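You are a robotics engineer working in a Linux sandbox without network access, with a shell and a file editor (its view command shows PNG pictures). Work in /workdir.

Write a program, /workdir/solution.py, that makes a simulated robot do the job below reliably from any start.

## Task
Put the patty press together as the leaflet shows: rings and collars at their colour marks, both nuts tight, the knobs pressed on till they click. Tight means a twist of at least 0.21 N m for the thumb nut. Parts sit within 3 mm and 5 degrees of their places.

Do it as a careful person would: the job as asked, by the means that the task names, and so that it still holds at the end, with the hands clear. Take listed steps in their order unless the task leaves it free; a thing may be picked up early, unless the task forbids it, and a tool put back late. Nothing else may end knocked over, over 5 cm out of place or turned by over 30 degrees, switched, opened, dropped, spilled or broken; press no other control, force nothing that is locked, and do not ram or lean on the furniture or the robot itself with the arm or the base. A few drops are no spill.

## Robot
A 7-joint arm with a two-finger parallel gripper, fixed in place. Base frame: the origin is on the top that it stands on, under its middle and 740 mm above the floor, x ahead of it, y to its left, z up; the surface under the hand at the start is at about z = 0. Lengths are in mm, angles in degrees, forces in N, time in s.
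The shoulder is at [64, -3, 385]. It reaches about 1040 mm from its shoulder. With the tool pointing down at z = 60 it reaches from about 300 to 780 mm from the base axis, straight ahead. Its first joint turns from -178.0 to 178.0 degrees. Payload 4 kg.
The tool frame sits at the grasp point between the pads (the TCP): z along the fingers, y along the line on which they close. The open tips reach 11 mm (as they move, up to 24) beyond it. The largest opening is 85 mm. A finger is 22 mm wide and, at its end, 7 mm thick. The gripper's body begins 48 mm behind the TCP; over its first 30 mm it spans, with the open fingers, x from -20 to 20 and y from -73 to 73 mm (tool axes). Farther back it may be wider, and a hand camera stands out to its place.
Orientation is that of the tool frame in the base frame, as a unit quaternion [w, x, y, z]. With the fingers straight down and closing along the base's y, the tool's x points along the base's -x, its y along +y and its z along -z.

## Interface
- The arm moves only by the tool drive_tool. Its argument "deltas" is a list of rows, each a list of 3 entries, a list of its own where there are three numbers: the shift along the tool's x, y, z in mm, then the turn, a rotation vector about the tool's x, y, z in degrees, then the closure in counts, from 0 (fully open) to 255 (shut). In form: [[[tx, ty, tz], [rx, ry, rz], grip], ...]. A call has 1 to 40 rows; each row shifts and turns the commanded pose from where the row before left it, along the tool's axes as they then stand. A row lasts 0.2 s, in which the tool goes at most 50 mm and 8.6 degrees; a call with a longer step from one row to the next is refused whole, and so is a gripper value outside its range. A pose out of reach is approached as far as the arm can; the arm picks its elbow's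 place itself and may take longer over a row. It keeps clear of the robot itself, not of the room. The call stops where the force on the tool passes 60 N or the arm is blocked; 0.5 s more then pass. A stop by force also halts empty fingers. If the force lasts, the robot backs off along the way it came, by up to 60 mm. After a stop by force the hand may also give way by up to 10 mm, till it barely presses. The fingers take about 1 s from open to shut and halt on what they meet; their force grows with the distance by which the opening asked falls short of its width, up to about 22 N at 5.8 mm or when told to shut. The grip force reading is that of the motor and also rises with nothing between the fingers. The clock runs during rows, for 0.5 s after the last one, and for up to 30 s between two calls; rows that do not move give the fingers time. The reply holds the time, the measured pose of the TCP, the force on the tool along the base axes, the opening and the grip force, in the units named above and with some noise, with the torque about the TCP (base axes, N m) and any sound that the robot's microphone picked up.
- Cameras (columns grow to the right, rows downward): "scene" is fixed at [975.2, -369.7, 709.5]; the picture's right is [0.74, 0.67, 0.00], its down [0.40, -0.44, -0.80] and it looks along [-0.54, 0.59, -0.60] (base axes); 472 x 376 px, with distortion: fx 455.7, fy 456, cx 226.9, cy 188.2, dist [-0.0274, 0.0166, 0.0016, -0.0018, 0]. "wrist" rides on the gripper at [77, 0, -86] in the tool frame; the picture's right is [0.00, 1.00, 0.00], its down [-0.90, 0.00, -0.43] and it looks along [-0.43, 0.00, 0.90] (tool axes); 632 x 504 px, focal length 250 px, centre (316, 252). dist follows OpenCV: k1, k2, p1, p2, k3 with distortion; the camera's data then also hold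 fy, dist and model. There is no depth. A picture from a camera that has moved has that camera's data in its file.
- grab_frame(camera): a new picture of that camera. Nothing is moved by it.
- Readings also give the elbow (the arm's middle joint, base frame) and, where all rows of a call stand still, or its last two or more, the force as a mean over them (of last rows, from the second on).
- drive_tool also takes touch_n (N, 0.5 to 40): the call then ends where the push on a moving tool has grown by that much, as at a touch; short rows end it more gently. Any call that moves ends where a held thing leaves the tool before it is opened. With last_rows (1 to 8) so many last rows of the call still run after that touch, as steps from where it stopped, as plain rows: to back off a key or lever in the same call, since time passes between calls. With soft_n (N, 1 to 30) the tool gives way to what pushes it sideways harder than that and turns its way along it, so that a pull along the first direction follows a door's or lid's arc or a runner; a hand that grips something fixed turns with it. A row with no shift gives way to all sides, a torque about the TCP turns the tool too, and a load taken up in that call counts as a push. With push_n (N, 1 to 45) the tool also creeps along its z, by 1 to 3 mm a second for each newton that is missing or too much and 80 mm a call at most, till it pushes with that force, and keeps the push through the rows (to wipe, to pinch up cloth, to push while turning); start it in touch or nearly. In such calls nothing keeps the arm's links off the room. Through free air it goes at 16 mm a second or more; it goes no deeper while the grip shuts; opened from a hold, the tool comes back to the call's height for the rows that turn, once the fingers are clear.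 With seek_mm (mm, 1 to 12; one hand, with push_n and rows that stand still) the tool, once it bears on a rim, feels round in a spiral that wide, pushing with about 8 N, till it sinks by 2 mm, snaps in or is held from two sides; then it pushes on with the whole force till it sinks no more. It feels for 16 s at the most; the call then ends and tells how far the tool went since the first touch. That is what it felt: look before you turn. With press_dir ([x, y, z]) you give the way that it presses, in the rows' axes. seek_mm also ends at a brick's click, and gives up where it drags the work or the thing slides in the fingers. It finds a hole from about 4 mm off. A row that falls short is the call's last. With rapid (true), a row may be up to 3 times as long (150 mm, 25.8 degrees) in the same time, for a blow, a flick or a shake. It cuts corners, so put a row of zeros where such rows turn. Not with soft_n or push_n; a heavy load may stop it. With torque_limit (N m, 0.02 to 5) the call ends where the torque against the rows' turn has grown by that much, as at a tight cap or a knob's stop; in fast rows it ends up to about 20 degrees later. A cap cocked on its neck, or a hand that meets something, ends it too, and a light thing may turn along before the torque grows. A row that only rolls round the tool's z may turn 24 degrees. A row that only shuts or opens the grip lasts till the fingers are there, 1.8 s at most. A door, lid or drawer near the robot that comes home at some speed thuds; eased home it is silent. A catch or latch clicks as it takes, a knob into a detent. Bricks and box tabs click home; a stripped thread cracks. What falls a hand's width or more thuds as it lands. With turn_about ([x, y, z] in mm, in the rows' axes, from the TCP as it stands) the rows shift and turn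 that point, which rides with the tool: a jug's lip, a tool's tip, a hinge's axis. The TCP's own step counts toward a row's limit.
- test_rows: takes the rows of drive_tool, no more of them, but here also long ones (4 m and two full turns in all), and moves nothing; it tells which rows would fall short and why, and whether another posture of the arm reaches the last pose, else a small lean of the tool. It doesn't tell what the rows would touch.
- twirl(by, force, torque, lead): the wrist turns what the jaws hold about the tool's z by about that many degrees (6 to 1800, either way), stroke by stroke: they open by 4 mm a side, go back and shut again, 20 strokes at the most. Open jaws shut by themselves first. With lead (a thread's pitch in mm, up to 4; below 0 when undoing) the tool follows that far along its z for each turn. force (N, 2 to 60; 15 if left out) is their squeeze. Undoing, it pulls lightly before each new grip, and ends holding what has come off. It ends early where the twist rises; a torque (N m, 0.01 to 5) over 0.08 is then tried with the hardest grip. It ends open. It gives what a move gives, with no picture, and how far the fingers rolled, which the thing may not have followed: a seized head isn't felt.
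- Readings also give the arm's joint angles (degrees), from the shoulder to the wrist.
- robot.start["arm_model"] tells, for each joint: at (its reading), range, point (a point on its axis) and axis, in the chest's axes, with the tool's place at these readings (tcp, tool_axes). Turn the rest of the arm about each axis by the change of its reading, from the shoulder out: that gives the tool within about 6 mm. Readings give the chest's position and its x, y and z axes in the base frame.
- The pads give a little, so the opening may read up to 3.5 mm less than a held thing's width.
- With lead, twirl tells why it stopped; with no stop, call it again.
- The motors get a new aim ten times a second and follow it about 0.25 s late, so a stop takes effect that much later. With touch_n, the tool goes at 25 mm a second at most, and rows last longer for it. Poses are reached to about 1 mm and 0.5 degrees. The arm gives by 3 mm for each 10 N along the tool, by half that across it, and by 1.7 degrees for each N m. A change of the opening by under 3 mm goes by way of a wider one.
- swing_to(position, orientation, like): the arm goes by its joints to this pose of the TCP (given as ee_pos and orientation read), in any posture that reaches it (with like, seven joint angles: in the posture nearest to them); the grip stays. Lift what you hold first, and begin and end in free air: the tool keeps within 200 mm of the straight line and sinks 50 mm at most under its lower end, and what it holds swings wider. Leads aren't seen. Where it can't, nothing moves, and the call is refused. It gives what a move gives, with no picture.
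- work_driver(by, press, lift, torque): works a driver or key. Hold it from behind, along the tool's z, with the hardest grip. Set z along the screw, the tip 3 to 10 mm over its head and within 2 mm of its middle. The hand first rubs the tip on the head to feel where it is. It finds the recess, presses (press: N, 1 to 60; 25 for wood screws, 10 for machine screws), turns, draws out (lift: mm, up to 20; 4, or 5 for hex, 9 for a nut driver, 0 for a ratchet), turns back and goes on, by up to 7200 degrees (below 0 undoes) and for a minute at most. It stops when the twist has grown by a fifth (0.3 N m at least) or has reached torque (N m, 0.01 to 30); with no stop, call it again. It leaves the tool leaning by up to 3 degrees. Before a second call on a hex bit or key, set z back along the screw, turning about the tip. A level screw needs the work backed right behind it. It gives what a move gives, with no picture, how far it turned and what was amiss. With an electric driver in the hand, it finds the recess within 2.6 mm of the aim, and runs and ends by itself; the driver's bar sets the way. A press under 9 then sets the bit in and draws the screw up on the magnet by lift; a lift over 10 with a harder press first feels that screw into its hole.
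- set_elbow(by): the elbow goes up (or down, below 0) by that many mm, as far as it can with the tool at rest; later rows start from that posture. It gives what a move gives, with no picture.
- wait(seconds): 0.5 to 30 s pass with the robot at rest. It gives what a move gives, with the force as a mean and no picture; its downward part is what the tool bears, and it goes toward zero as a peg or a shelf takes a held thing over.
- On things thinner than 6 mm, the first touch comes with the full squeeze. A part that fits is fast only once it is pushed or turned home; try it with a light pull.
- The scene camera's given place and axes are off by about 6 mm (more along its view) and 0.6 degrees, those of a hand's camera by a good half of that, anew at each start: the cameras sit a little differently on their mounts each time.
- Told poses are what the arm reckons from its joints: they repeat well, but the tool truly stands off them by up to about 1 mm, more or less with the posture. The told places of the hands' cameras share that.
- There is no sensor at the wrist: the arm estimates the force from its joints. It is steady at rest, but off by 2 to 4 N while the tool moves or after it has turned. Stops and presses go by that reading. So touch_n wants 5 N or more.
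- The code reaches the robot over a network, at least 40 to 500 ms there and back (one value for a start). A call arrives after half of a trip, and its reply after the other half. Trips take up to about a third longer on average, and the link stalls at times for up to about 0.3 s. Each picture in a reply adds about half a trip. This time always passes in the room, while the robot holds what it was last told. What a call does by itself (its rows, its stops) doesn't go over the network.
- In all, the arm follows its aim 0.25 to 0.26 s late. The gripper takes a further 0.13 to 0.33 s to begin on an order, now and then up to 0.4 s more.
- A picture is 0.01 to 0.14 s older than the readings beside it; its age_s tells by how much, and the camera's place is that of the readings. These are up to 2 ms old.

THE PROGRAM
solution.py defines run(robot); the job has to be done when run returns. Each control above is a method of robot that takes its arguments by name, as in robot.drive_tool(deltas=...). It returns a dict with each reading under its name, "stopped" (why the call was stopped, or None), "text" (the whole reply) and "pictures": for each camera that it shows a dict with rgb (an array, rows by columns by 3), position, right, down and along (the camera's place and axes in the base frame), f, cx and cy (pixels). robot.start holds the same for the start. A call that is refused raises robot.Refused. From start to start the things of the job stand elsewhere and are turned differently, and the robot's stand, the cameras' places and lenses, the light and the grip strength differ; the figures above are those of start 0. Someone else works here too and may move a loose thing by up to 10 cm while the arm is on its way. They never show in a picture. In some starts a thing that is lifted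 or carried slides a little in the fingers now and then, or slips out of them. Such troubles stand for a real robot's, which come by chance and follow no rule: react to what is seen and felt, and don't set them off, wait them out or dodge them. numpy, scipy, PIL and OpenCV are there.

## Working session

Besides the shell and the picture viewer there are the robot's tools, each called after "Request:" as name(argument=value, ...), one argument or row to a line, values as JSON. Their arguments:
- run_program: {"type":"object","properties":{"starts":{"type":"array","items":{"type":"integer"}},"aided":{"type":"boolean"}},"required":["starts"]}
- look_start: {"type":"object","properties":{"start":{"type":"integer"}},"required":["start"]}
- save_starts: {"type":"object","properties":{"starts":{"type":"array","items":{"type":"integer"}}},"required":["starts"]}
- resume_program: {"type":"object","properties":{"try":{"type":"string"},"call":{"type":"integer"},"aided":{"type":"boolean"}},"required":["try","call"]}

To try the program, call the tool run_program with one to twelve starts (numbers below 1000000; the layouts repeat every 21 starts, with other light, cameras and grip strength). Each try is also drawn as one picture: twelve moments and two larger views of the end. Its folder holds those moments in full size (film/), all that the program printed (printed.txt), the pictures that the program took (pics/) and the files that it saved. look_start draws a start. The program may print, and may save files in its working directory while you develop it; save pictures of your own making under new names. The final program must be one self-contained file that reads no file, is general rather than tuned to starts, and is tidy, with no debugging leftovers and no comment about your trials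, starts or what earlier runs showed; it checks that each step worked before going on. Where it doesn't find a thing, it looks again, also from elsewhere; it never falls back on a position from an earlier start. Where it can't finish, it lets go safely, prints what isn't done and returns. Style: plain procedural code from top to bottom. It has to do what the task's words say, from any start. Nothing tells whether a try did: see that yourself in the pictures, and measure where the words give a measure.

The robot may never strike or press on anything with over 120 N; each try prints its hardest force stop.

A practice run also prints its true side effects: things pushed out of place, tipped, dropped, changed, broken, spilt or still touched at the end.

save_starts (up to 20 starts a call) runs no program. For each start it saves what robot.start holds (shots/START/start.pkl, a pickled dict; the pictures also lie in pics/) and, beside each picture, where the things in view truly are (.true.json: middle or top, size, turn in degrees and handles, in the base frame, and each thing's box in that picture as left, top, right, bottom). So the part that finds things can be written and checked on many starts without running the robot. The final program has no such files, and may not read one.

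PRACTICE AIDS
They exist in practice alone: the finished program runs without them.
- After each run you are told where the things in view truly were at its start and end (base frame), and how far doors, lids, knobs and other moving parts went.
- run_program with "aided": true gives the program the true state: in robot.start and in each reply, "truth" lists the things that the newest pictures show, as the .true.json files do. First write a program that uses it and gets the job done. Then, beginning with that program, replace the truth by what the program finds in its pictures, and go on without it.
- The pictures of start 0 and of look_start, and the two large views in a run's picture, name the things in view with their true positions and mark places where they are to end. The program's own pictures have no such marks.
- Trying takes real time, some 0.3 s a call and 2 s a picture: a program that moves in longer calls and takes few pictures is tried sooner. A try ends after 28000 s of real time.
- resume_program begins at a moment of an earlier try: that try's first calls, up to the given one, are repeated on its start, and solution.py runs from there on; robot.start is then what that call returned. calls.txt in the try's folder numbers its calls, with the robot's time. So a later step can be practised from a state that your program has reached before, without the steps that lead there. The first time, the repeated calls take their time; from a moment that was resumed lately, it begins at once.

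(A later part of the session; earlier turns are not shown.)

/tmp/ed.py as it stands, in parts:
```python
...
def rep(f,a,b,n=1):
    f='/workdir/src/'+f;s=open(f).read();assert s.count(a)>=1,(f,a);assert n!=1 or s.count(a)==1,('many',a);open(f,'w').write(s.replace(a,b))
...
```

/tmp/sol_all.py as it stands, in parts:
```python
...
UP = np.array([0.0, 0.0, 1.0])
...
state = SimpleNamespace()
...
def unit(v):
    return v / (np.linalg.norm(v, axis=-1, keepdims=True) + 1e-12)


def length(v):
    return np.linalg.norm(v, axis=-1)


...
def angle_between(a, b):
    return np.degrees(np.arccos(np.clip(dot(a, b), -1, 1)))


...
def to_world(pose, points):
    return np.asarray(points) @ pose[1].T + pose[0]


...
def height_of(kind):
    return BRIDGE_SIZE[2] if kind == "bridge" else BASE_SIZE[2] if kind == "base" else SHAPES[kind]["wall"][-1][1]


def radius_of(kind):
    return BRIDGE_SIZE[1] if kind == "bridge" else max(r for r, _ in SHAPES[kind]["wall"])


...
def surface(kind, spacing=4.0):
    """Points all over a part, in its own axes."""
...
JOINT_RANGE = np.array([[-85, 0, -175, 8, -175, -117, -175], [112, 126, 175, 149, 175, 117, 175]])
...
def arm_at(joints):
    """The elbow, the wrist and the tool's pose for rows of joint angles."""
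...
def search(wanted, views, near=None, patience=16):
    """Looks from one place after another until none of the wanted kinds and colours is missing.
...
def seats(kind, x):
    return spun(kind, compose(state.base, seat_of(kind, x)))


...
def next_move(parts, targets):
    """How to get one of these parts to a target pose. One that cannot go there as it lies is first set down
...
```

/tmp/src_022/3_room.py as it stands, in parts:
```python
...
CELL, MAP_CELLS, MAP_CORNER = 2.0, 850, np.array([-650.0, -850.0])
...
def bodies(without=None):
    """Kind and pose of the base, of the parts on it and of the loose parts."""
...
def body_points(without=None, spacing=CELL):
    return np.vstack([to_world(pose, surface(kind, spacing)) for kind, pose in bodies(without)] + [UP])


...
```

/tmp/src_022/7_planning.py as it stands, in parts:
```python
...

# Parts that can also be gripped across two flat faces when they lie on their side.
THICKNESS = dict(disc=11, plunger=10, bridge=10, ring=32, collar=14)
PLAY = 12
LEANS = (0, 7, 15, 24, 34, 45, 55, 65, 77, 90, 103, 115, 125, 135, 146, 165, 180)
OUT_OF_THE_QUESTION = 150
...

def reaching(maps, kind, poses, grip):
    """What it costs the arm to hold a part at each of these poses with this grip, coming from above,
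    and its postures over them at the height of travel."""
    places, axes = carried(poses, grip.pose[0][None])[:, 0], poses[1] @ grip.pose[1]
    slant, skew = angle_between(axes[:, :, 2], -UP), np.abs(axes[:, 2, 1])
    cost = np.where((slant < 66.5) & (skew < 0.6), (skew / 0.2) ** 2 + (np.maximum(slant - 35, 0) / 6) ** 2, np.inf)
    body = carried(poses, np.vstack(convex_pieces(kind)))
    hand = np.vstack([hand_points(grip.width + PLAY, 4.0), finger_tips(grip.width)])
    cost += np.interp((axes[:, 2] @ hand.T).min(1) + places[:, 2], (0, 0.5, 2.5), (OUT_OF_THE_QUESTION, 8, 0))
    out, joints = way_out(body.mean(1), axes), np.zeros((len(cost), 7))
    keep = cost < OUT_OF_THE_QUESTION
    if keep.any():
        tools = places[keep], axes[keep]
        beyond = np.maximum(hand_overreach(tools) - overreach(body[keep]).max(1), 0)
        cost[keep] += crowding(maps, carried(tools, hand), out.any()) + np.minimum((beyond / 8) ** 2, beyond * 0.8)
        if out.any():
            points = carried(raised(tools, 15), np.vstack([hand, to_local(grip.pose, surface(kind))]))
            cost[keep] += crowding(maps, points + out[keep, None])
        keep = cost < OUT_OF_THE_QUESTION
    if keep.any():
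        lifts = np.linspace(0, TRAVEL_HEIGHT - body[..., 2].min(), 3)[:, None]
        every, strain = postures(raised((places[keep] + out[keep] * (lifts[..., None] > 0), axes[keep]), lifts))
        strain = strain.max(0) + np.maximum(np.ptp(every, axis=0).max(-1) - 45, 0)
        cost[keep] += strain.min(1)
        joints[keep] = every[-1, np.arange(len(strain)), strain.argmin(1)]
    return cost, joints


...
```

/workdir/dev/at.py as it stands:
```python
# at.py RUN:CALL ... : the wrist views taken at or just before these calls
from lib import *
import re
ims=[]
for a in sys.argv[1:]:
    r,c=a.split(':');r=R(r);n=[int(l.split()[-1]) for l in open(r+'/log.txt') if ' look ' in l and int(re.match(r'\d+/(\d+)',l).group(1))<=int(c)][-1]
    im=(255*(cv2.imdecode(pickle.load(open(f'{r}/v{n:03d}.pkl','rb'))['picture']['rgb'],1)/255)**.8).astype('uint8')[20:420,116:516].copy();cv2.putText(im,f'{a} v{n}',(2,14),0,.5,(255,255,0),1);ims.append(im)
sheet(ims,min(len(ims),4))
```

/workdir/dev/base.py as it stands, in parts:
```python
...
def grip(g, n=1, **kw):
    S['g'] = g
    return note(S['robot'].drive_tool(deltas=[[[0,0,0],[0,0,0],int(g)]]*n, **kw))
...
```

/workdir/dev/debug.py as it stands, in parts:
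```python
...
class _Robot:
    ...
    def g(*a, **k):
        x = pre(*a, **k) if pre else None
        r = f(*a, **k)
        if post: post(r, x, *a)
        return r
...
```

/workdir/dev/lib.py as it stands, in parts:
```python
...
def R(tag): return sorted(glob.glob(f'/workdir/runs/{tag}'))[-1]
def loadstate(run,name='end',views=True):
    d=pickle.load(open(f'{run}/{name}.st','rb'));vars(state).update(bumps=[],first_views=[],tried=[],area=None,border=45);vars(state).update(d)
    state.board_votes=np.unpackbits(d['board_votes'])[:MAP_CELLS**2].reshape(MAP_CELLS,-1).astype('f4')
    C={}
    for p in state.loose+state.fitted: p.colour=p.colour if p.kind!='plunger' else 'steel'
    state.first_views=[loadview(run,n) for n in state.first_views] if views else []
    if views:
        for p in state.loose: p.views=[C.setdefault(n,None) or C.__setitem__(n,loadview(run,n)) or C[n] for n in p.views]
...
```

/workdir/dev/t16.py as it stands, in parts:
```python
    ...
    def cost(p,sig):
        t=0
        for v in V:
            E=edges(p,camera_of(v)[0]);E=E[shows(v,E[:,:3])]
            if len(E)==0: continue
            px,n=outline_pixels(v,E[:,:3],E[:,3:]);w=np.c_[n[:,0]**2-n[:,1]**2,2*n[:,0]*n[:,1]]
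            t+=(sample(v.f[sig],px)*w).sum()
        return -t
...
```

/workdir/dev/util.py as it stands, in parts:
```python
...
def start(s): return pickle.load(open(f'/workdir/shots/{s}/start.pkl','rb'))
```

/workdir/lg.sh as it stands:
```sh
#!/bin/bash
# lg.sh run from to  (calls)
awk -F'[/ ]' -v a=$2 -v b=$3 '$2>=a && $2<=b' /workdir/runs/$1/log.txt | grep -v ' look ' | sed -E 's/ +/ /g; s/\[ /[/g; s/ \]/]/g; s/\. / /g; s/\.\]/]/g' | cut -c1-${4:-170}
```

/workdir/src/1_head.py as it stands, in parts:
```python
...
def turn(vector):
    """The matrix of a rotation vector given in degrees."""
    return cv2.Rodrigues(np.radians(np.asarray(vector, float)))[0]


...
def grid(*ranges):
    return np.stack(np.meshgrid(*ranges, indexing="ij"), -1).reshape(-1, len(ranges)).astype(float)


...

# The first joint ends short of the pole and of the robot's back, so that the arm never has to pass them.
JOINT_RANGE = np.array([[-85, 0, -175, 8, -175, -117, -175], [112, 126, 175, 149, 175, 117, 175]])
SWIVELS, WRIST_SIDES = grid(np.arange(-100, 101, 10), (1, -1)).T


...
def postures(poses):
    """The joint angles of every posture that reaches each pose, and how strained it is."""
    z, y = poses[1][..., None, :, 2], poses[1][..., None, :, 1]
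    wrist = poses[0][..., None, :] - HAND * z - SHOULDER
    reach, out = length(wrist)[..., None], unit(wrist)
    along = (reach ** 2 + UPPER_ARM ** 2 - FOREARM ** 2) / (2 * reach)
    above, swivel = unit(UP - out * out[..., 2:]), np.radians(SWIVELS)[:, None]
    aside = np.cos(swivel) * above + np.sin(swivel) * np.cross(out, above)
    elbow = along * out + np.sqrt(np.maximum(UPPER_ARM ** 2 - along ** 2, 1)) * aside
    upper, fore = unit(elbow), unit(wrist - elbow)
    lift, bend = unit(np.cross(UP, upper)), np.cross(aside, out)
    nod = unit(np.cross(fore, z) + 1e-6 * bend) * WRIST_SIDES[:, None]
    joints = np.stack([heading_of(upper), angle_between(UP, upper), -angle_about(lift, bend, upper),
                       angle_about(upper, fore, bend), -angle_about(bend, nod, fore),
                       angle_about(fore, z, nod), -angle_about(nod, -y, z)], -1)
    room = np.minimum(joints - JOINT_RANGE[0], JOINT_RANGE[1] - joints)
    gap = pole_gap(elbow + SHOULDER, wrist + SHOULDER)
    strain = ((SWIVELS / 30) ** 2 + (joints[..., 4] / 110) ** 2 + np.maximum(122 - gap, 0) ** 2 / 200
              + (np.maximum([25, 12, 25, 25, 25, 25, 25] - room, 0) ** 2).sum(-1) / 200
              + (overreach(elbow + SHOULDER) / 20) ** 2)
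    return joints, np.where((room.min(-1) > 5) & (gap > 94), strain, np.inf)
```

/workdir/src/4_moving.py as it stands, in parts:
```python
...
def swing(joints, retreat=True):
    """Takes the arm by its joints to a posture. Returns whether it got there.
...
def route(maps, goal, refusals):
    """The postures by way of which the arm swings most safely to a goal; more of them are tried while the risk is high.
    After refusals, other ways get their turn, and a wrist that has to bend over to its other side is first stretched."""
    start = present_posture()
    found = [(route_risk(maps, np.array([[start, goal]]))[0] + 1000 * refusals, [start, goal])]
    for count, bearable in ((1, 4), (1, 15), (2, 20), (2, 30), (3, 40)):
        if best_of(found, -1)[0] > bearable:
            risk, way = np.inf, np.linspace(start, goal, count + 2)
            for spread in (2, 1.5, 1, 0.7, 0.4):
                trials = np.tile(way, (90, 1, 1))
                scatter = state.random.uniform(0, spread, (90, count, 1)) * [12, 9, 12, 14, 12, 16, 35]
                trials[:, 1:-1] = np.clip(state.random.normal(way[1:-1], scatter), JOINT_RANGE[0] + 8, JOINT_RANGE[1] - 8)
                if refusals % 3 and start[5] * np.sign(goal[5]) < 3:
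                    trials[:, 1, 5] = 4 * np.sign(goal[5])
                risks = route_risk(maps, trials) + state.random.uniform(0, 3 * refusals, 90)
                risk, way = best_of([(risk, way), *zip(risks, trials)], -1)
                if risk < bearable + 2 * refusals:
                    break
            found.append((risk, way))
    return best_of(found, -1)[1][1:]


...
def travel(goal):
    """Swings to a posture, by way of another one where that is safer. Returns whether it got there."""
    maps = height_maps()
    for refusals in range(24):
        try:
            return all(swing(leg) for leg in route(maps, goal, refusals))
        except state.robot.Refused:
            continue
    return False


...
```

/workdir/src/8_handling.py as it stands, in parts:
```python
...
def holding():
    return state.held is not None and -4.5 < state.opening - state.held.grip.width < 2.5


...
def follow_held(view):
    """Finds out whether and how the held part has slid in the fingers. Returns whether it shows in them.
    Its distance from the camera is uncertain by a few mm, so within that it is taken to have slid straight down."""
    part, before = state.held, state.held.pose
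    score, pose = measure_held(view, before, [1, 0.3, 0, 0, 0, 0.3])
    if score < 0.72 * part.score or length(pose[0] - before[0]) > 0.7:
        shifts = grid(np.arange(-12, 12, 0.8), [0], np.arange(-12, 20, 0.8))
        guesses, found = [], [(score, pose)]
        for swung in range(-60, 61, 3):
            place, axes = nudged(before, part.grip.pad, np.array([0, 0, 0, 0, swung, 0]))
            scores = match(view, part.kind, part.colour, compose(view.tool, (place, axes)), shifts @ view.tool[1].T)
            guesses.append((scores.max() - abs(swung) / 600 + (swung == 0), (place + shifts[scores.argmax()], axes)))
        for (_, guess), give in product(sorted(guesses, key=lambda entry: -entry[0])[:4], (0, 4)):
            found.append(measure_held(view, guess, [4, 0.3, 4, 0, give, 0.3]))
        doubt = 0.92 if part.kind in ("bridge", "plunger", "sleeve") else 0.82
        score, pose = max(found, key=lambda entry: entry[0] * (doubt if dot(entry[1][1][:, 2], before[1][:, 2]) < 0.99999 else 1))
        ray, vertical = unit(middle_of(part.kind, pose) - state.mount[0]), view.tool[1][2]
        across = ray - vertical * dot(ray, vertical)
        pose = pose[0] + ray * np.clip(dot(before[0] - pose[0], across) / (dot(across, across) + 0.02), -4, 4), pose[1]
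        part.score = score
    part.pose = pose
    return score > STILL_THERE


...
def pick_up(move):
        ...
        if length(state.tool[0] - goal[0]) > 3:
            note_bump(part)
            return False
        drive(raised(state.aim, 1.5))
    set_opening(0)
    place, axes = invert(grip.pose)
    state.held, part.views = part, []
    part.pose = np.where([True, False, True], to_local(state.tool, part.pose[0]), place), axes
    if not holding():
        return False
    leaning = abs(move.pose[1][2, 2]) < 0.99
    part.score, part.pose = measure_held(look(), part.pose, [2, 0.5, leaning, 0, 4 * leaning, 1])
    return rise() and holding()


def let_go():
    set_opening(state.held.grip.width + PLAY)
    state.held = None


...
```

```bash
cd /workdir/dev; cat > t33.py <<'E'
from lib import *
import re
D=[]
for r in sorted(glob.glob('/workdir/runs/02[1-4]_*')):
    j=None;held=False;exact=False
    for l in open(r+'/log.txt'):
        if 'REFUSED swing' in l and j is not None:
            D.append((1,j,np.array(eval(re.search(r"'like': (\[.*?\])",l).group(1))),r[-12:]+':'+l.split()[0],w,exact))
        elif ' swing ' in l:
            k=np.array([float(x) for x in re.findall(r'\[(.*?)\]',l)[1].split()])
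            if j is not None: D.append((0,j,k,r[-12:]+':'+l.split()[0],w,exact))
            j=k;w=float(l.split()[-1]);exact=True
        elif (' drive ' in l or ' twirl ' in l) and j is not None:
            j=j.copy();j[[0,6]]=[float(x) for x in re.findall(r'\[(.*?)\]',l)[2].split()];w=float(re.search(r' w ([\d.-]+)',l).group(1));exact=False
F=[]
W=np.array([45.9,55.6,9.7,19.7,31.7,28.8,21.6,30])
for y,a,b,t,w,ex in D:
    e,_,p=arm_at(np.linspace(a,b,30));g=p[1][:,2,:];s=np.linspace(p[0][0],p[0][-1],30)
    a0,a1=angle_between(g,g[0]),angle_between(g,g[-1]);tl=angle_between(p[1][:,:,2],-UP)
    F.append([y,abs(W-w).min()<.6,a0.max()-a0[-1],np.minimum(a0,a1).max(),(a0+a1).max()-a0[-1],tl.max()-max(tl[0],tl[-1]),angle_between(g,unit(np.linspace(g[0],g[-1],30))).max(),a0.max(),a0[-1],length(p[0]-s).max(),w])
F=np.array(F);pickle.dump((D,F),open('/tmp/sw.pkl','wb'))
for h in (0,1):
    for y in (0,1):
        m=(F[:,0]==y)&(F[:,1]==h);print('held',h,'refused',y,m.sum());print(np.percentile(F[m,2:],[0,1,5,50,95,99,100],axis=0).T.round(1))
E
python t33.py
```

```text
held 0 refused 0 2145
[[  0.    0.    0.    0.    1.8   8.9  26.1]
 [  0.    0.    0.1   6.5  23.2  32.3  49.9]
 [  0.    0.    0.    0.5  11.   23.3  72.1]
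 [  0.    0.    0.    0.    1.7   7.8  31.4]
 [  0.    0.    0.    2.   12.6  22.2  43.3]
 [  0.    0.    0.2  12.3  42.7  56.1  99.5]
 [  0.    0.    0.1  12.1  42.5  56.   99.5]
 [  0.    0.    0.8  20.2  94.7 152.7 228.2]
 [  0.    0.   32.7  69.6  85.2  85.3  85.3]]
held 0 refused 1 34
[[  0.    0.    0.    0.    0.    0.    0. ]
 [ 10.3  11.5  14.   27.7  41.5  46.4  47.8]
 [  0.1   0.2   0.2   2.1  10.5  18.6  21.1]
 [  0.    0.    0.    0.    3.4   4.8   5.4]
 [  1.7   2.    2.6   8.6  17.6  28.3  33.2]
 [ 19.7  20.5  24.4  52.2  77.1  82.3  84.5]
 [ 19.7  20.5  24.4  52.2  77.1  82.3  84.5]
 [ 22.9  25.2  31.   83.5 146.5 172.6 183.1]
 [ 30.8  30.8  30.8  69.9  69.9  69.9  69.9]]
held 1 refused 0 1153
[[  0.    0.    0.    0.    4.6   9.2  15.4]
 [  0.    0.    0.    2.6  22.6  38.   57.1]
 [  0.    0.    0.    0.4  11.1  21.3  31. ]
 [  0.    0.    0.    0.    3.8   8.6  15.1]
 [  0.    0.    0.    1.2  10.6  19.8  41.6]
 [  0.    0.    0.1   3.4  43.5  69.7  90.9]
 [  0.    0.    0.1   1.3  43.5  69.7  90.9]
 [  0.    0.6   3.7  24.6  75.3 120.7 197.6]
 [  9.4   9.5   9.6  22.1  55.7  56.1  56.1]]
held 1 refused 1 297
[[  0.    0.    0.    0.    6.3  13.8  16.4]
 [  2.6   3.1   4.8  14.7  34.3  47.3  62.8]
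 [  0.1   0.1   0.3   4.2  30.   40.9  49.9]
 [  0.    0.    0.    0.6  12.3  18.2  23.4]
 [  2.4   2.8   3.3   8.1  27.   37.1  57.2]
 [  3.4   6.2   8.6  25.7  56.3  80.4  91.4]
 [  0.5   1.9   7.   24.9  55.8  79.4  90.3]
 [  9.8  16.8  22.8  57.7 159.1 168.4 172.9]
 [  9.5   9.9  10.   22.1  56.   56.   56. ]]
```

```bash
cd /workdir; cat dev/ed.py; cat src/3_room.py src/5_finding.py
```

```text
import re,sys
def rep(f,a,b,n=1):
    f='/workdir/src/'+f;s=open(f).read();assert s.count(a)>=1,(f,a);assert n!=1 or s.count(a)==1,('many',a);open(f,'w').write(s.replace(a,b))
def setdef(f,name,text):
    f='/workdir/src/'+f;s=open(f).read();m=re.search(r'^(@.*\n)?def '+name+r'\(.*?(?=\n\n\n|\Z)'.replace('.*?','(?s:.*?)'),s,re.M);assert m,name
    t=text.strip('\n');open(f,'w').write(s[:m.start()]+t+s[m.end():] if t else s[:m.start()]+s[m.end()+3:])
# ---------------------------------------------------------------- what is known of the room

CELL, MAP_CELLS, MAP_CORNER = 2.0, 850, np.array([-650.0, -850.0])
MARGINS = {2: 200.0, 4: 8.0, 8: 2.0, 16: 0.6}
TRAVEL_HEIGHT = 145


def cells_of(points):
    index = np.clip((points[..., :2] - MAP_CORNER) / CELL, 0, MAP_CELLS - 1).astype(int)
    return index[..., 0], index[..., 1]


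def bodies(without=None):
    """Kind and pose of the base, of the parts on it and of the loose parts."""
    if state.base is None:
        return []
    return ([("base", state.base)]
            + [(part.kind, compose(state.base, part.pose)) for part in state.fitted if part is not without]
            + [(part.kind, part.pose) for part in state.loose if part is not without])


def body_points(without=None, spacing=CELL):
    return np.vstack([to_world(pose, surface(kind, spacing)) for kind, pose in bodies(without)] + [UP])


def height_maps(without=None):
    """For each margin, the height below which something is within that margin."""
    heights = (state.board_votes > 0).astype(np.float32) * BOARD_TOP
    points = np.vstack([body_points(without), state.clutter] + state.bumps[-2:])
    np.maximum.at(heights, cells_of(points), points[:, 2])
    return {margin: cv2.dilate(heights + (heights > BOARD_TOP) * np.float32(margin * 0.7),
                               cv2.getStructuringElement(cv2.MORPH_ELLIPSE, (margin + 1, margin + 1)))
            for margin in MARGINS}


def crowding(maps, points, under_plate=False):
    """A cost for bringing each set of points straight down to where they are."""
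    cells = cells_of(points)
    depths = {margin: (maps[margin][cells] - points[..., 2]).max(-1) for margin in MARGINS}
    gap = stand_gap(points if under_plate else np.maximum(points, [-np.inf, -np.inf, STAND[1, 2]])).min(-1)
    return (sum(cost * (depths[margin] > 0) * (1 + depths[margin] / 50) for margin, cost in MARGINS.items())
            + np.interp(gap, (3, 5, 10, 20), (200, 14, 4, 0)))


def free_area():
    """The sides of the area that the robot and the parts take up."""
    known = [state.start, SHOULDER + [0, -80, 0], np.r_[POLE, 0]] + state.visited
    extents = dict(base=grid(POSTS, (-50, 50), [0]), bridge=grid(POSTS, [0], [0]))
    for kind, pose in bodies():
        known += list(to_world(pose, extents.get(kind, [UP * height_of(kind) / 2])))
    return ConvexHull(np.array(known)[:, :2], qhull_options="QJ").equations


def overreach(points, inset=0):
    """How far points are beyond a border round the area in which things were first found. A wall may be there."""
    sides = free_area() if state.area is None else state.area
    return np.maximum((points[..., :2] @ sides[:, :2].T + sides[:, 2]).max(-1) - state.border + inset, 0)


def hand_overreach(poses):
    corners = np.vstack([grid(*box.T) for box in hand_boxes(60)[6:]] + [circle(62, -HAND, 50)[:, :3]])
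    return overreach(carried(poses, corners * [0.92, 0.92, 1])).max(-1)


def in_sight(maps, eyes, points):
    """Whether nothing tall stands between each eye and each point."""
    probes = points[:, None] + (eyes[..., None, None, :] - points[:, None]) * np.geomspace(0.07, 0.9, 14)[:, None]
    return ((maps[8][cells_of(probes)] < np.maximum(probes[..., 2], 60)) & (stand_gap(probes) > 5)).all(-1)


def without_robot(view):
    """The view without the stand and its pole."""
    eye, axes = camera_of(view)
    pole = np.vstack([circle(POLE_RADIUS + 3, z, 20)[:, :3] for z in range(100, 700, 20)]) + np.r_[POLE, 0]
    ahead = [points[(points - eye) @ axes[:, 2] > 25] for points in (box_points(*STAND, 25), pole)]
    return hiding(view, [points for points in ahead if len(points)])


def stereo_points(views):
    """Points on whatever has texture, from two views side by side."""
    left, right = sorted(views, key=lambda view: dot(view.tool[0], views[0].tool[1][:, 1]))
    (eye, axes), other = camera_of(left), camera_of(right)[0]
    common = turn_onto(axes[:, 0], unit(other - eye)) @ axes
    rows, columns = left.clear.shape
    flat = (np.dstack(np.meshgrid(np.arange(columns), np.arange(rows))) - left.centre) / left.focal
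    rays = np.dstack([flat, np.ones((rows, columns))]) @ common.T
    pixels = [project(view, camera_of(view)[0] + 100 * rays) for view in (left, right)]
    greys = [np.pad(sample(view.smooth.mean(2) * STEP, p).astype(np.uint8), ((0, 0), (96, 0)))
             for view, p in zip((left, right), pixels)]
    matcher = cv2.StereoSGBM_create(0, 96, 5, 200, 1200, 1, 31, 15, 150, 1)
    shift = matcher.compute(*greys)[:, 96:] / 16
    across, down = (np.abs(cv2.Sobel(greys[0], cv2.CV_32F, *order))[:, 96:] for order in ((1, 0), (0, 1)))
    good = (across > 28) & (across > 0.45 * down) & (shift > 14)
    points = eye + rays[good] * (left.focal * length(other - eye) / shift[good])[:, None]
    for view in (left, right):
        clear = cv2.erode(without_robot(view).clear, np.ones((13, 21)))
        points = points[sample(clear, project(view, points), cv2.INTER_NEAREST) > 0]
    return points


def note_room(left, right):
    """Adds the boards and the clutter that two views show to what is known."""
    points = stereo_points([left, right])
    points = points[(points[:, 2] > 28) & (points[:, 2] < 300) & (length(points[:, :2] - SHOULDER[:2]) > 200)]
    if len(points) > 12:
        points = points[cKDTree(points).query(points, [12])[0][:, 0] < 8]
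        state.clutter = np.unique(np.vstack([state.clutter, np.round(points / 3) * 3]), axis=0)
    drop_parts_from_clutter()
    index = grid(*[np.arange(max(i - 170, 0), min(i + 170, MAP_CELLS)) for i in cells_of(left.tool[0])]).astype(int)
    spots = np.c_[MAP_CORNER + (index + 0.5) * CELL, np.full(len(index), BOARD_TOP)]
    blue = sample(tinted(left, "blue"), project(left, spots), cv2.INTER_NEAREST)
    weight = shows(without_robot(left), spots) * (300 / length(spots - camera_of(left)[0])) ** 3
    state.board_votes[index[:, 0], index[:, 1]] += weight * (blue - 0.3)


def drop_parts_from_clutter():
    """Takes the known parts and stray specks out of the clutter."""
    for kind, pose in bodies():
        gaps = cKDTree(to_world(pose, surface(kind, 8.0))[:, :2]).query(state.clutter[:, :2], distance_upper_bound=30)[0]
        state.clutter = state.clutter[gaps > (14 if kind in SHAPES else 22)]
    if len(state.clutter):
        state.clutter = state.clutter[cKDTree(state.clutter).query(state.clutter, [28])[0][:, 0] < 45]


# ---------------------------------------------------------------- finding the base

def base_in(view):
    """The likeliest base in a view, from its row of marks: support, pose and the marks' colours."""
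    spots = {}
    for colour in MARK_COLOURS:
        _, _, stats, centres = cv2.connectedComponentsWithStats(tinted(view, colour))
        largest = [k for k in np.argsort(-stats[:, 4])[:25] if k and stats[k, 4] >= 10]
        spots[colour] = on_level(view, centres[largest], BASE_SIZE[2])
    found = [(0.0, None, None)]
    for order in permutations(MARK_COLOURS):
        for first, last in product(spots[order[0]], spots[order[2]]):
            middle = (first + last) / 2
            if abs(length(last - first) - 2 * STATIONS[2]) < 18 and (length(spots[order[1]] - middle) < 9).any():
                axes = turn(UP * heading_of(last - first))
                pose = middle - axes @ [0, MARK_Y, BASE_SIZE[2]], axes
                pose = fit([view], "base", pose, [6, 6, 0, 0, 0, 3], (6, 4, 3, 2))
                found.append((support([view], "base", None, pose), pose, order))
    return best_of(found)


def look_twice():
    """Two views side by side, which also tell what stands in the room."""
    first = look()
    sides = state.aim[0] + np.outer([-40, 40], state.aim[1][:, 1]), np.stack([state.aim[1]] * 2)
    joints, strain = postures(sides)
    cost = ((strain + length(joints - state.joints) / 2).min(1) + (hand_overreach(sides) / 15) ** 2
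            + crowding(height_maps(), carried(sides, load_points(12.0))))
    drive((sides[0][cost.argmin()], state.aim[1]), 21)
    views = [first, look()]
    if length(views[1].tool[0] - first.tool[0]) > 25:
        note_room(*views)
    return views


def table_spots():
    spots = grid(np.arange(-600, 1000, 35), np.arange(-800, 800, 35), [BOARD_TOP])
    under_stand = ((spots > STAND[0] + 30) & (spots < STAND[1] - 30))[:, :2].all(1)
    return spots[(length(spots[:, :2] - SHOULDER[:2]) < 900) & ~under_stand]


def coverage(maps, tools, spots):
    """How well the wrist camera sees each spot from each pose of the tool, from 0 to 1."""
    eyes = carried(tools, state.mount[0][None])
    x, y, z = np.moveaxis((spots - eyes) @ tools[1] @ state.mount[1], -1, 0)
    framed = (np.abs(x) < 1.1 * z) & (y > -0.85 * z) & (y < np.where(np.abs(x) < 0.25 * z, 0.55, 0.12) * z)
    return framed * in_sight(maps, eyes[:, 0], spots) * np.clip((560 - length(spots - eyes)) / 200, 0, 1)


def best_lookout(centres, spread, looked_from):
    """The posture from which most shows of what is near these centres and has not been seen yet."""
    maps, spots = height_maps(), table_spots()
    need = np.exp(-cKDTree(np.array(centres)[:, :2]).query(spots[:, :2])[0] / spread) * (maps[16][cells_of(spots)] < 125)
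    if looked_from:
        need *= np.exp(-2 * coverage(maps, stacked(looked_from), spots).sum(0))
    spots = spots[state.random.choice(len(spots), 160, p=need / need.sum())]
    places = spots[state.random.integers(len(spots), size=4000)] + state.random.normal(0, 140, (4000, 3))
    places = places[np.argsort(overreach(places), kind="stable")[:500]]
    places[:, 2] = state.random.uniform(190, 290, len(places))
    leans = state.random.normal(0, 16, (len(places), 3)) * [1, 1, 0]
    tools = places, np.stack([turn(lean) @ pointing_down(state.random.uniform(0, 360)) for lean in leans])
    joints, strain = postures(tools)
    effort = strain + np.abs(joints - state.joints).max(-1) / 20
    risk = (hand_overreach(tools) / 10) ** 3 + 20 * crowding(maps, carried(raised(tools, -25), load_points(12.0)))
    best = ((coverage(maps, tools, spots).sum(1) + 0.01) / (14 + effort.min(1) + risk)).argmax()
    return joints[best, effort[best].argmin()]


def posture_for(pose):
    joints, strain = postures(pose)
    effort = strain + np.abs(joints - state.joints).max(-1) / 100
    return joints[effort.argmin()] if np.isfinite(effort.min()) else None


def sight_base():
    """Looks for the base with both cameras, from one place after another."""
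    looked_from = []
    for _ in range(10):
        for view in (look(), make_view(state.robot.grab_frame(camera="scene")["pictures"]["scene"])):
            score, pose, order = base_in(view)
            if score > 0.3:
                state.base, state.marks = pose, order
                return
        looked_from.append(state.tool)
        travel(best_lookout([state.start], 400, looked_from))
        state.visited.append(state.tool[0])
    raise RuntimeError("the base was not found")


def measure_base():
    """Looks at the base from all sides, which gives its pose and how the camera truly sits."""
    for _ in range(3):
        sight_base()
        inward = heading_of(SHOULDER - state.base[0])
        views = []
        for roll in np.array([135, 45, -45, -135]) * (1 if state.joints[6] > 0 else -1):
            above = state.base[0] + turn(UP * inward) @ [0, roll / 2.5, TRAVEL_HEIGHT + 15]
            posture = posture_for((above, pointing_down(inward + roll)))
            if posture is not None and travel(posture):
                views += look_twice()
        score, pose, order = best_of([base_in(view) for view in views[::2]] + [(0.0, None, None)])
        if score > 0.25 and len(views) > 4:
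            state.mount = CAMERA_MOUNT
            pose = fit(views, "base", pose, [9, 9, 0, 0, 0, 3], (12, 9, 7))
            state.base, state.marks = calibrate(views, [("base", pose, [9, 9, 0, 0, 0, 9])])[0], order
            if support(views, "base", None, state.base) > 0.5:
                return views
    raise RuntimeError("the base could not be measured")
```

```bash
cd /workdir/dev; cat > t34.py <<'E'
from lib import *
import re
runs={}
for r in sorted(glob.glob('/workdir/runs/02[0-4]_*')+glob.glob('/workdir/runs/018_*')):
    if glob.glob(r+'/c*.st'): runs[int(r.split('start')[-1])%21]=r
print(sorted(runs))
for s,r in sorted(runs.items())[int(sys.argv[1])::2]:
    c=min(int(re.search(r'c(\d+)\.st',f).group(1)) for f in glob.glob(r+'/c*.st'))
    loadstate(r,f'c{c}',False);out=[]
    for p in list(state.loose):
        x=0 if p.kind not in('sleeve','nut') else 120
        JOINT_RANGE[0,5]=-117;a=next_move([p],seats(p.kind,x))
        if a and a.joints[5]>30 and a.cost<15: continue
        JOINT_RANGE[0,5]=-3;b=next_move([p],seats(p.kind,x))
        f=lambda m:m and f'{m.cost:.0f}{m.joints[4:].astype(int)}'
        if not(a and b) or b.cost>a.cost+1.5: out.append(f'{p.kind} {f(a)}>{f(b)}')
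    print(s,'; '.join(out),flush=True)
E
(python t34.py 0 > /tmp/a0 2>&1 & python t34.py 1 > /tmp/a1 2>&1; wait); cat /tmp/a0 /tmp/a1
```

```text
[0, 1, 2, 3, 4, 5, 6, 7, 8, 9, 10, 11, 12, 13, 14, 15, 16, 17, 18, 19, 20]
0 disc 17[-114  -67   11]>19[  65   67 -123]
2 
4 
6 
8 
10 disc 4[ 0 27 11]>6[47 40 26]
12 collar 5[ 94 -26 -59]>6[-85  26 -68]
14 
16 plunger 16[-117  -60  -16]>18[  38   58 -148]
18 knob 38[-40 -39 -23]>40[132  46 -12]
20 disc 4[ 0 29 70]>5[ 35  35 116]
[0, 1, 2, 3, 4, 5, 6, 7, 8, 9, 10, 11, 12, 13, 14, 15, 16, 17, 18, 19, 20]
1 
3 disc 4[  0  26 115]>7[48 39 91]
5 disc 20[-1 34 -2]>22[ -37   45 -137]
7 
9 ring 2[  0  27 -74]>4[ 47  40 -79]; ring 4[  -5   26 -153]>6[ -15   38 -145]
11 collar 33[12 61 55]>34[27 83 43]
13 
15 ring 7[-120  -57   -9]>9[59 57 89]; plunger 12[-108  -62  -48]>14[ 63  70 138]; disc 29[-109  -39    2]>31[55 44 34]
17 ring 2[   0   27 -120]>4[ 47  40 -53]
19 
```

```bash
cd /workdir/dev; cp -r ../src /tmp/src_024; python - <<'E'
from ed import *
rep('1_head.py','''# The first joint ends short of the pole and of the robot's back, so that the arm never has to pass them.
JOINT_RANGE = np.array([[-85, 0, -175, 8, -175, -117, -175], [112, 126, 175, 149, 175, 117, 175]])
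SWIVELS, WRIST_SIDES = grid(np.arange(-100, 101, 10), (1, -1)).T''','''# The first joint ends short of the pole and of the robot's back, so that the arm never has to pass them.
# The wrist bends to one side only, as it cannot change sides without tipping what it holds.
JOINT_RANGE = np.array([[-85, 0, -175, 8, -175, -5, -175], [112, 126, 175, 149, 175, 117, 175]])
SWIVELS = np.arange(-100, 101, 10)''')
rep('1_head.py',"nod = unit(np.cross(fore, z) + 1e-6 * bend) * WRIST_SIDES[:, None]","nod = unit(np.cross(fore, z) + 1e-6 * bend)")
rep('1_head.py',"[25, 12, 25, 25, 25, 25, 25]","[25, 12, 25, 25, 25, 18, 25]")
rep('4_moving.py','''more of them are tried while the risk is high.
    After refusals, other ways get their turn, and a wrist that has to bend over to its other side is first stretched."""''','''more of them are tried while the risk is high.
    After refusals, other ways get their turn."""''')
rep('4_moving.py','''                if refusals % 3 and start[5] * np.sign(goal[5]) < 3:
                    trials[:, 1, 5] = 4 * np.sign(goal[5])
''','')
rep('4_moving.py','''        try:
            return all(''','''        try:
            if state.joints[5] < 0:
                swing(np.maximum(state.joints, JOINT_RANGE[0] + 10), False)
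            return all(''')
rep('4_moving.py',"JOINT_RANGE[0] + 8, JOINT_RANGE[1] - 8","JOINT_RANGE[0] + 12, JOINT_RANGE[1] - 8")
E
cd ..; for c in 244 265 286 407 491; do ./lg.sh 024_start125 $((c-5)) $c 200; echo; done
```

```text
493/239 swing [583 247 211] [19 35 2 111 -80 17 38] dq 2 w 70.4
497/240 swing [194 374 188] [74 34 -18 115 -134 -45 -2] dq 0 w 70.4
497/241 sight True plunger [209.7 351.3 40.3] t116.8 s0.57 d [-0.7 -0.5 -0.5]
499/242 drive [178.6 363 99.8] F [3.3 -3.6 -2.3] w 22.0 j [84 -20] 
499/243 sight True plunger [209.7 351.3 39.5] t116.8 s0.69 d [0.1 -0 -0.8]
503/244 drive [185.5 368.8 73.1] F [-0.2 0.3 0.2] w 22.0 j [86 -26] stopped in row 10: the force on the tool changed by as much as was ask 
503/244 !! bump
503/244 !! pickfail plunger

538/260 base True d [-0.3 0.1] -0.05
538/260 undisturbed True 1
538/260 pick plunger [211.8 351.5 39.9] t116.9 s0.62 cost 79 lean 125 w 10 to [360.1 170 24.9] 72.0
564/261 swing [220 365 198] [48 45 1 94 -27 71 -118] dq 1 w 70.0
564/262 sight True plunger [212 352 40.1] t116.8 s0.61 d [0.2 0.6 0.2]
566/263 drive [254 367.5 98] F [3.4 0.4 3] w 22.0 j [45 -112] 
566/264 sight True plunger [212.1 352 40.1] t116.5 s0.60 d [0.1 -0 0.1]
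570/265 drive [233.3 365.6 71.3] F [-1.3 -1.1 1.5] w 22.0 j [46 -111] stopped in row 11: the force on the tool changed by as much as was ask 
570/265 !! bump
570/265 !! pickfail plunger

610/281 searched [] plunger [88.7 292.8 33.8] t106.8 s0.43 plunger [209.9 352 39.5] t116.9 s0.58
610/281 !! search2
610/281 pick plunger [209.9 352 39.5] t116.9 s0.58 cost 68 lean 103 w 10 to [373 170 17.8] 40.0
629/282 swing [197 364 192] [77 33 -20 121 60 47 -19] dq 1 w 70.0
629/283 sight True plunger [209.8 352.1 39.5] t116.9 s0.49 d [-0.1 0.1 0]
631/284 drive [178.5 349.1 99.1] F [-4.1 -1.3 -2.9] w 22.0 j [86 -43] 
631/285 sight True plunger [209.6 351.6 39.4] t116.9 s0.68 d [-0.2 -0.5 -0.1]
634/286 drive [187.5 356.9 74.5] F [-2 -1.1 3.4] w 22.4 j [87 -47] stopped in row 9: the force on the tool changed by as much as was aske 
634/286 !! bump
634/286 !! pickfail plunger

928/402 base True d [0.1 0.1] 0.09
928/402 undisturbed True 1
928/402 pick plunger [89.1 293.8 36.9] t107.9 s0.41 cost 58 lean 90 w 10 to [373 170 17.8] 40.0
939/403 swing [103 277 182] [65 28 15 133 -49 43 112] dq 5 w 69.2
939/404 sight True plunger [88.9 292.8 36] t105.6 s0.33 d [-0.3 -1 -0.9]
941/405 drive [116.7 286.4 97.5] F [1.4 1.4 -0.5] w 22.4 j [62 126] 
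941/406 sight True plunger [88.1 292.2 31.5] t106.9 s0.36 d [-0.8 -0.6 -4.5]
945/407 drive [107.6 280.1 69.7] F [-1 -1.1 4.9] w 22.8 j [58 138] stopped in row 10: the force on the tool changed by as much as was ask 
945/407 !! bump
945/407 !! pickfail plunger

1121/486 base True d [0.3 -0.2] -0.02
1121/486 undisturbed True 1
1121/486 pick plunger [405.2 208.8 25.3] t104.1 s0.41 cost 38 lean 77 w 10 to [403 60 17.8] 40.0
1129/487 swing [424 182 177] [11 43 1 97 -25 62 -53] dq 0 w 70.4
1129/488 sight True plunger [405 208.4 25.3] t104.2 s0.39 d [-0.1 -0.4 -0.1]
1132/489 drive [429.8 187.2 86.5] F [4.4 1.3 0.5] w 22.4 j [10 -48] 
1132/490 sight True plunger [405 208.5 25.8] t104.6 s0.32 d [0 0.1 0.5]
1136/491 drive [426.3 184.1 57.3] F [-0.5 -0.9 -0.2] w 22.8 j [9 -45] stopped in row 10: the force on the tool changed by as much as was ask 
1136/491 !! bump
1136/491 !! pickfail plunger
```

```bash
cd /workdir; grep -n "body_points" src/*.py; for r in 122 123; do grep -n "DROP\|nomove" runs/024_start$r/log.txt | tail -22 | head -5; done; cat dev/replay.py; cat dev/why.py
```

```text
src/3_room.py:22:def body_points(without=None, spacing=CELL):
src/3_room.py:29:    points = np.vstack([body_points(without), state.clutter] + state.bumps[-2:])
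558:805/370 !! DROP collar
697:954/456 !! DROP knob
757:1018/496 !! nomove
781:1060/517 !! nomove
810:1118/543 !! nomove
1028:1255/678 !! DROP knob
1113:1340/732 !! DROP knob
1188:1411/779 !! nomove
1204:1435/792 !! nomove
1212:1445/797 !! nomove
# replay.py RUN CALL kind : replays the search that follows that call
from lib import *
import lib,re
run=R(sys.argv[1]);call=int(sys.argv[2]);kind=sys.argv[3]
L=[(int(re.match(r'\d+/(\d+)',l).group(1)),l) for l in open(run+'/log.txt') if re.match(r'\d+/\d+',l)]
sts=sorted(int(f.split('/c')[-1][:-3]) for f in glob.glob(run+'/c*.st'));st=max(s for s in sts if s<=call)
loadstate(run,f'c{st}')
looks=[(c,int(l.split()[-1])) for c,l in L if ' look ' in l]
if not state.first_views: state.first_views=[loadview(run,n) for c,n in looks if c<=sts[0]][1:]
for c,l in L:
    if st<=c<=call and ' pick '+kind in l:
        p=np.array(re.search(r'\[(.*?)\]',l).group(1).split(),float)
        for q in state.loose:
            if q.kind==kind and length(q.pose[0]-p)<15: forget(q)
for p in state.loose: p.colour=COLOURS[p.kind] if p.colour not in MARK_COLOURS else p.colour
ns=[n for c,n in looks if c>call];V=[loadview(run,n) for n in ns[:int(__import__("os").environ.get("N",12))]]
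while not 30<length(V[0].tool[0]-V[1].tool[0])<45: V.pop(0)
class Done(Exception): pass
n=[0]
def look_twice():
    if n[0]+2>len(V) or not 30<length(V[n[0]].tool[0]-V[n[0]+1].tool[0])<45: raise Done
    n[0]+=2;note_room(*V[n[0]-2:n[0]]);return V[n[0]-2:n[0]]
lib.travel=lib.best_lookout=lambda *a:None;lib.look_twice=look_twice
old=[id(p) for p in state.loose];keep=list(state.loose);t=time.time();print('missing',missing(),'views',[v.n for v in V])
try: search(missing(),look_twice(),V[0].tool[0])
except Done: print('ran out')
print(n,f'{time.time()-t:.0f}s',missing());ims=[]
for p in state.loose:
    if id(p) not in old:
        print(p.kind,p.pose[0],angle_between(p.pose[1][:,2],UP).round(1),round(p.score,2));ims+=[crop(v,p.kind,p.pose,text=str(v.n)) for v in p.views[:4]]
        if len(sys.argv)>4:
            state.area=free_area();m=next_move([p],seats(p.kind,0));print(m and (m.cost,m.grip.lean,m.grip.width,angle_between(m.targets[1][0][:,2],UP)))
if ims: sheet(ims,4)
import resource;print("rss",resource.getrusage(0).ru_maxrss//1024)
# why.py RUN STATE kind [index] : cheapest picks and puts per lean
from lib import *
import lib
loadstate(R(sys.argv[1]),sys.argv[2],False);kind=sys.argv[3]
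p=[p for p in state.loose if p.kind==kind][int(sys.argv[4]) if len(sys.argv)>4 else -1];print(p.pose[0],p.pose[1][:,2],span_of(kind,p.pose))
maps=height_maps(p);m=middle_of(kind,p.pose);c=state.clutter[length((state.clutter-m)[:,:2])<90];print('clutter',len(c),c[:3],'board',(maps[2][cells_of(m+grid(np.arange(-40,41,4),np.arange(-40,41,4),[0]))]==8).mean().round(2))
out={}
for cost,lean,grip in grips(kind):
    for pose in [p.pose]+[flipped(kind,p.pose)]*(kind in SYMMETRIC):
        if abs(lean-angle_between(pose[1][:,2],UP))<66:
            c,l,j=reaching(maps,kind,pose,grip);k=c.argmin()
            if c[k]+cost<out.get(lean,[1e9])[0]:
                T=compose(pose,(l[0][k],l[1][k]));T=(T[0][None],T[1][None]);P=carried(T,hand_points(GRIPS[kind][0]+PLAY,4.))
                out[lean]=(c[k]+cost,cost,crowding(maps,P,True)[0],hand_overreach(T)[0],postures(T)[1].min(),P[...,2].min())
for lean in out: print(lean,'total %.0f grip %.0f crowd %.0f over %.0f strain %.0f low %.1f'%out[lean])
```

```bash
cd /workdir; ./lg.sh 024_start122 480 520 | grep -v "swing\|drive\|REFUSED"; ./lg.sh 024_start123 765 792 | grep -v "swing\|drive\|REFUSED"; cd dev; python at.py 024_start122:500 024_start122:507 024_start122:521 024_start122:525 024_start123:783 024_start123:785 024_start123:795 024_start123:797
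```

```text
997/481 sight True knob [586.2 247.6 8] t0.0 s0.74 d [0.1 -0.3 0]
1000/483 sight True knob [586.2 247.8 8] t0.0 s0.68 d [0.1 0.2 -0]
1010/489 held True knob [-0.5 0.4 34.7] t180.0 s0.67 was 0.67 d [0.2 0 -0]
1010/489 base True d [0 -0.2] -0.10
1011/491 base True d [0.3 0.3] -0.22
1011/491 held True knob [-0.6 0.5 34.7] t180.0 s0.67 was 0.67 d [-0.1 0.1 -0]
1016/493 foot [332.5 382.4 98] 0.3
1018/496 base True d [-0.1 -0.3] 0.11
1018/496 fitted True knob [0.4 0.6 98] t0.0 s0.57
1018/496 == PUT knob black 68 cpu 90
1018/496 !! nomove
1060/517 searched [] knob [331.8 466.6 15.8] t89.9 s0.61
1060/517 !! search8
1060/517 !! nomove
1394/765 sight True knob [317.6 -40.3 7.7] t62.1 s0.76 d [-0.2 0.3 0.3]
1404/772 held True knob [5.5 0.2 34.8] t164.1 s0.76 was 0.74 d [0.3 0.1 0.8]
1404/772 base True d [0.3 -0.2] -0.02
1405/774 base True d [-0 0.2] -0.02
1405/774 held True knob [5.5 0.2 34.8] t164.1 s0.76 was 0.76 d [0 -0 -0]
1409/776 foot [334.6 355.3 98.7] 0.2
1411/779 base True d [-0.1 -0.1] 0.00
1411/779 fitted True knob [0.2 0.5 98] t0.0 s0.62
1411/779 == PUT knob black 68 cpu 196
1411/779 !! nomove
1435/792 searched [] knob [382.5 417.1 16.3] t92.1 s0.56
1435/792 !! search4
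1435/792 !! nomove
```

View /workdir/pics/a.png

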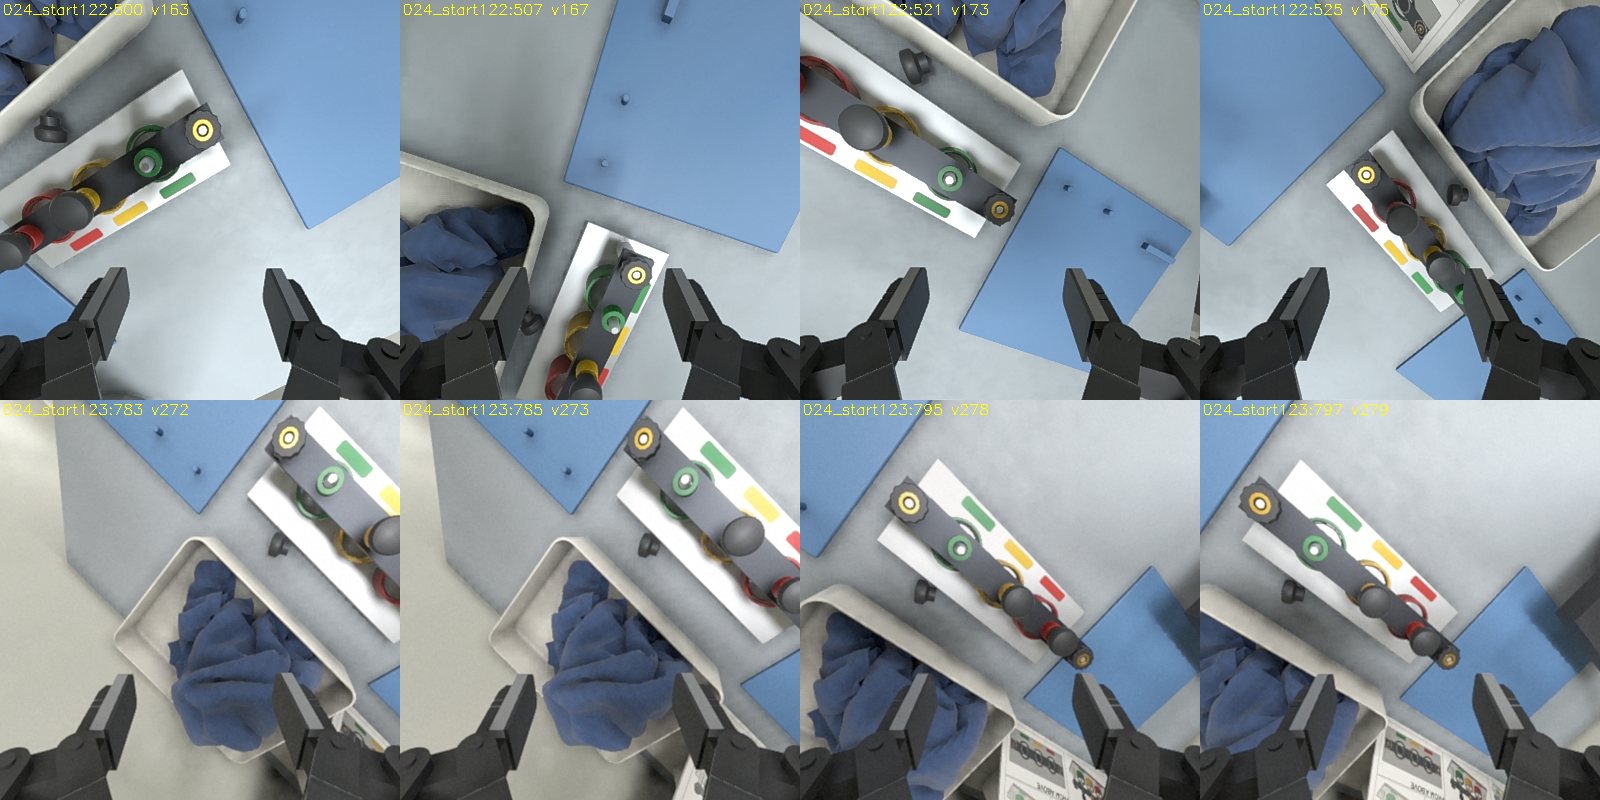

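```bash
cd /workdir/dev; python - <<'E'
from ed import *
rep('7_planning.py','''    found = []
    for (cost, lean, span''','''    for twist, lean in product((0, 30, -30, 60, -60), (0, 20, -20)) if kind in COMPACT else ():
        axes = turn([90, 0, 0]) @ turn(UP * twist) @ turn([0, lean, 0])
        extent = (surface(kind, 2.0) - UP * height_of(kind) / 2) @ axes[:, 1]
        contact = UP * height_of(kind) / 2 + axes[:, 1] * (extent.max() + extent.min()) / 2
        holds.append((50 + abs(twist) / 4 + abs(lean) / 5, 90, round(np.ptp(extent)), contact, axes))
    found = []
    for (cost, lean, span''')
rep('7_planning.py','''# Parts that can also be gripped across two flat faces when they lie on their side.
THICKNESS = dict(disc=11, plunger=10, bridge=10, ring=32, collar=14)
''','''# When they lie on their side, some parts can also be gripped across two flat faces, and small ones any way round.
THICKNESS = dict(disc=11, plunger=10, bridge=10, ring=32)
COMPACT = ("collar", "nut", "knob")
''')
rep('7_planning.py','''def reaching(maps''','''def meets_head(axes, grip, hand):
    """For a plunger with each of these axes, whether the hand meets its head on the way down to a grip."""
    across = grip.pose[1][:, 1]
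    back = axes[:, 2] - across * (axes[:, 2] @ across)[:, None]
    probes = to_world(grip.pose, hand[hand[:, 2] > -60]) + back[:, None, None] * np.arange(0, 45, 5)[:, None, None]
    return ((length(probes[..., :2]) < radius_of("plunger") + 3) & (np.abs(probes[..., 2] - 5) < 8)).any((1, 2))


def reaching(maps''')
rep('7_planning.py','''        if out.any():
            points = carried''','''        if kind == "plunger":
            cost[keep] += OUT_OF_THE_QUESTION * meets_head(poses[1][keep], grip, hand)
        if out.any():
            points = carried''')
rep('8_handling.py','''    if not holding():
        return False
    leaning''','''    if not holding():
        let_go()
        return False
    leaning''')
rep('3_room.py','''def body_points(without=None, spacing=CELL):
    return np.vstack([to_world(pose, surface(kind, spacing)) for kind, pose in bodies(without)] + [UP])


''','')
rep('3_room.py',"    points = np.vstack([body_points(without), state.clutter] + state.bumps[-2:])","    points = np.vstack([to_world(pose, surface(kind, CELL)) for kind, pose in bodies(without)] + [state.clutter] + state.bumps[-2:])")
E
cat > t35.py <<'E'
from lib import *
def show(m): print(m and f'{m.part.kind} {m.part.pose[0]} tilt {angle_between(m.part.pose[1][:,2],UP):.0f} cost {m.cost:.0f} grip {m.grip.cost:.0f} lean {m.grip.lean} w {m.grip.width} at {to_world(m.grip.pose,m.grip.pad)} to {angle_between(m.targets[1][0][:,2],UP):.0f} {m.joints.round()}')
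for a in sys.argv[1:]:
    r,c,kind=a.split(':');loadstate(R(r),c,False);t=time.time()
    P=[p for p in state.loose if p.kind==kind]
    for p in P:
        if p.pose[1][2,2]<.99 or len(P)==1: show(next_move([p],seats(kind,0 if kind=='bridge' else 68)));print(f'{time.time()-t:.1f}s')
E
python t35.py 024_start122:c496:knob 024_start123:c779:knob 024_start122:end:knob 024_start123:end:knob 024_start113:end:bridge; ls ../runs/024_start125/*.st
```

```text
None
6.2s
knob [382.56 417.58  15.27] tilt 92 cost 87 grip 63 lean 90 w 31 at [ 0.19  0.   12.98] to 60 [55. 49. -0. 76.  6. 62. 29.]
4.4s
None
6.3s
knob [388.17 418.66   5.65] tilt 38 cost 27 grip 12 lean 15 w 30.5 at [ 0.   0.  17.5] to 0 [ 40.  69.   0.  39. -19. 102.  58.]
0.8s
None
2.9s
../runs/024_start125/c108.st
../runs/024_start125/c127.st
../runs/024_start125/c144.st
../runs/024_start125/c211.st
../runs/024_start125/c38.st
../runs/024_start125/c390.st
../runs/024_start125/c55.st
../runs/024_start125/c632.st
../runs/024_start125/c651.st
../runs/024_start125/c72.st
../runs/024_start125/c720.st
../runs/024_start125/c737.st
../runs/024_start125/c787.st
../runs/024_start125/c814.st
../runs/024_start125/c831.st
../runs/024_start125/c855.st
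../runs/024_start125/c873.st
../runs/024_start125/c890.st
../runs/024_start125/c907.st
../runs/024_start125/c91.st
../runs/024_start125/c924.st
../runs/024_start125/c941.st
../runs/024_start125/end.st
```

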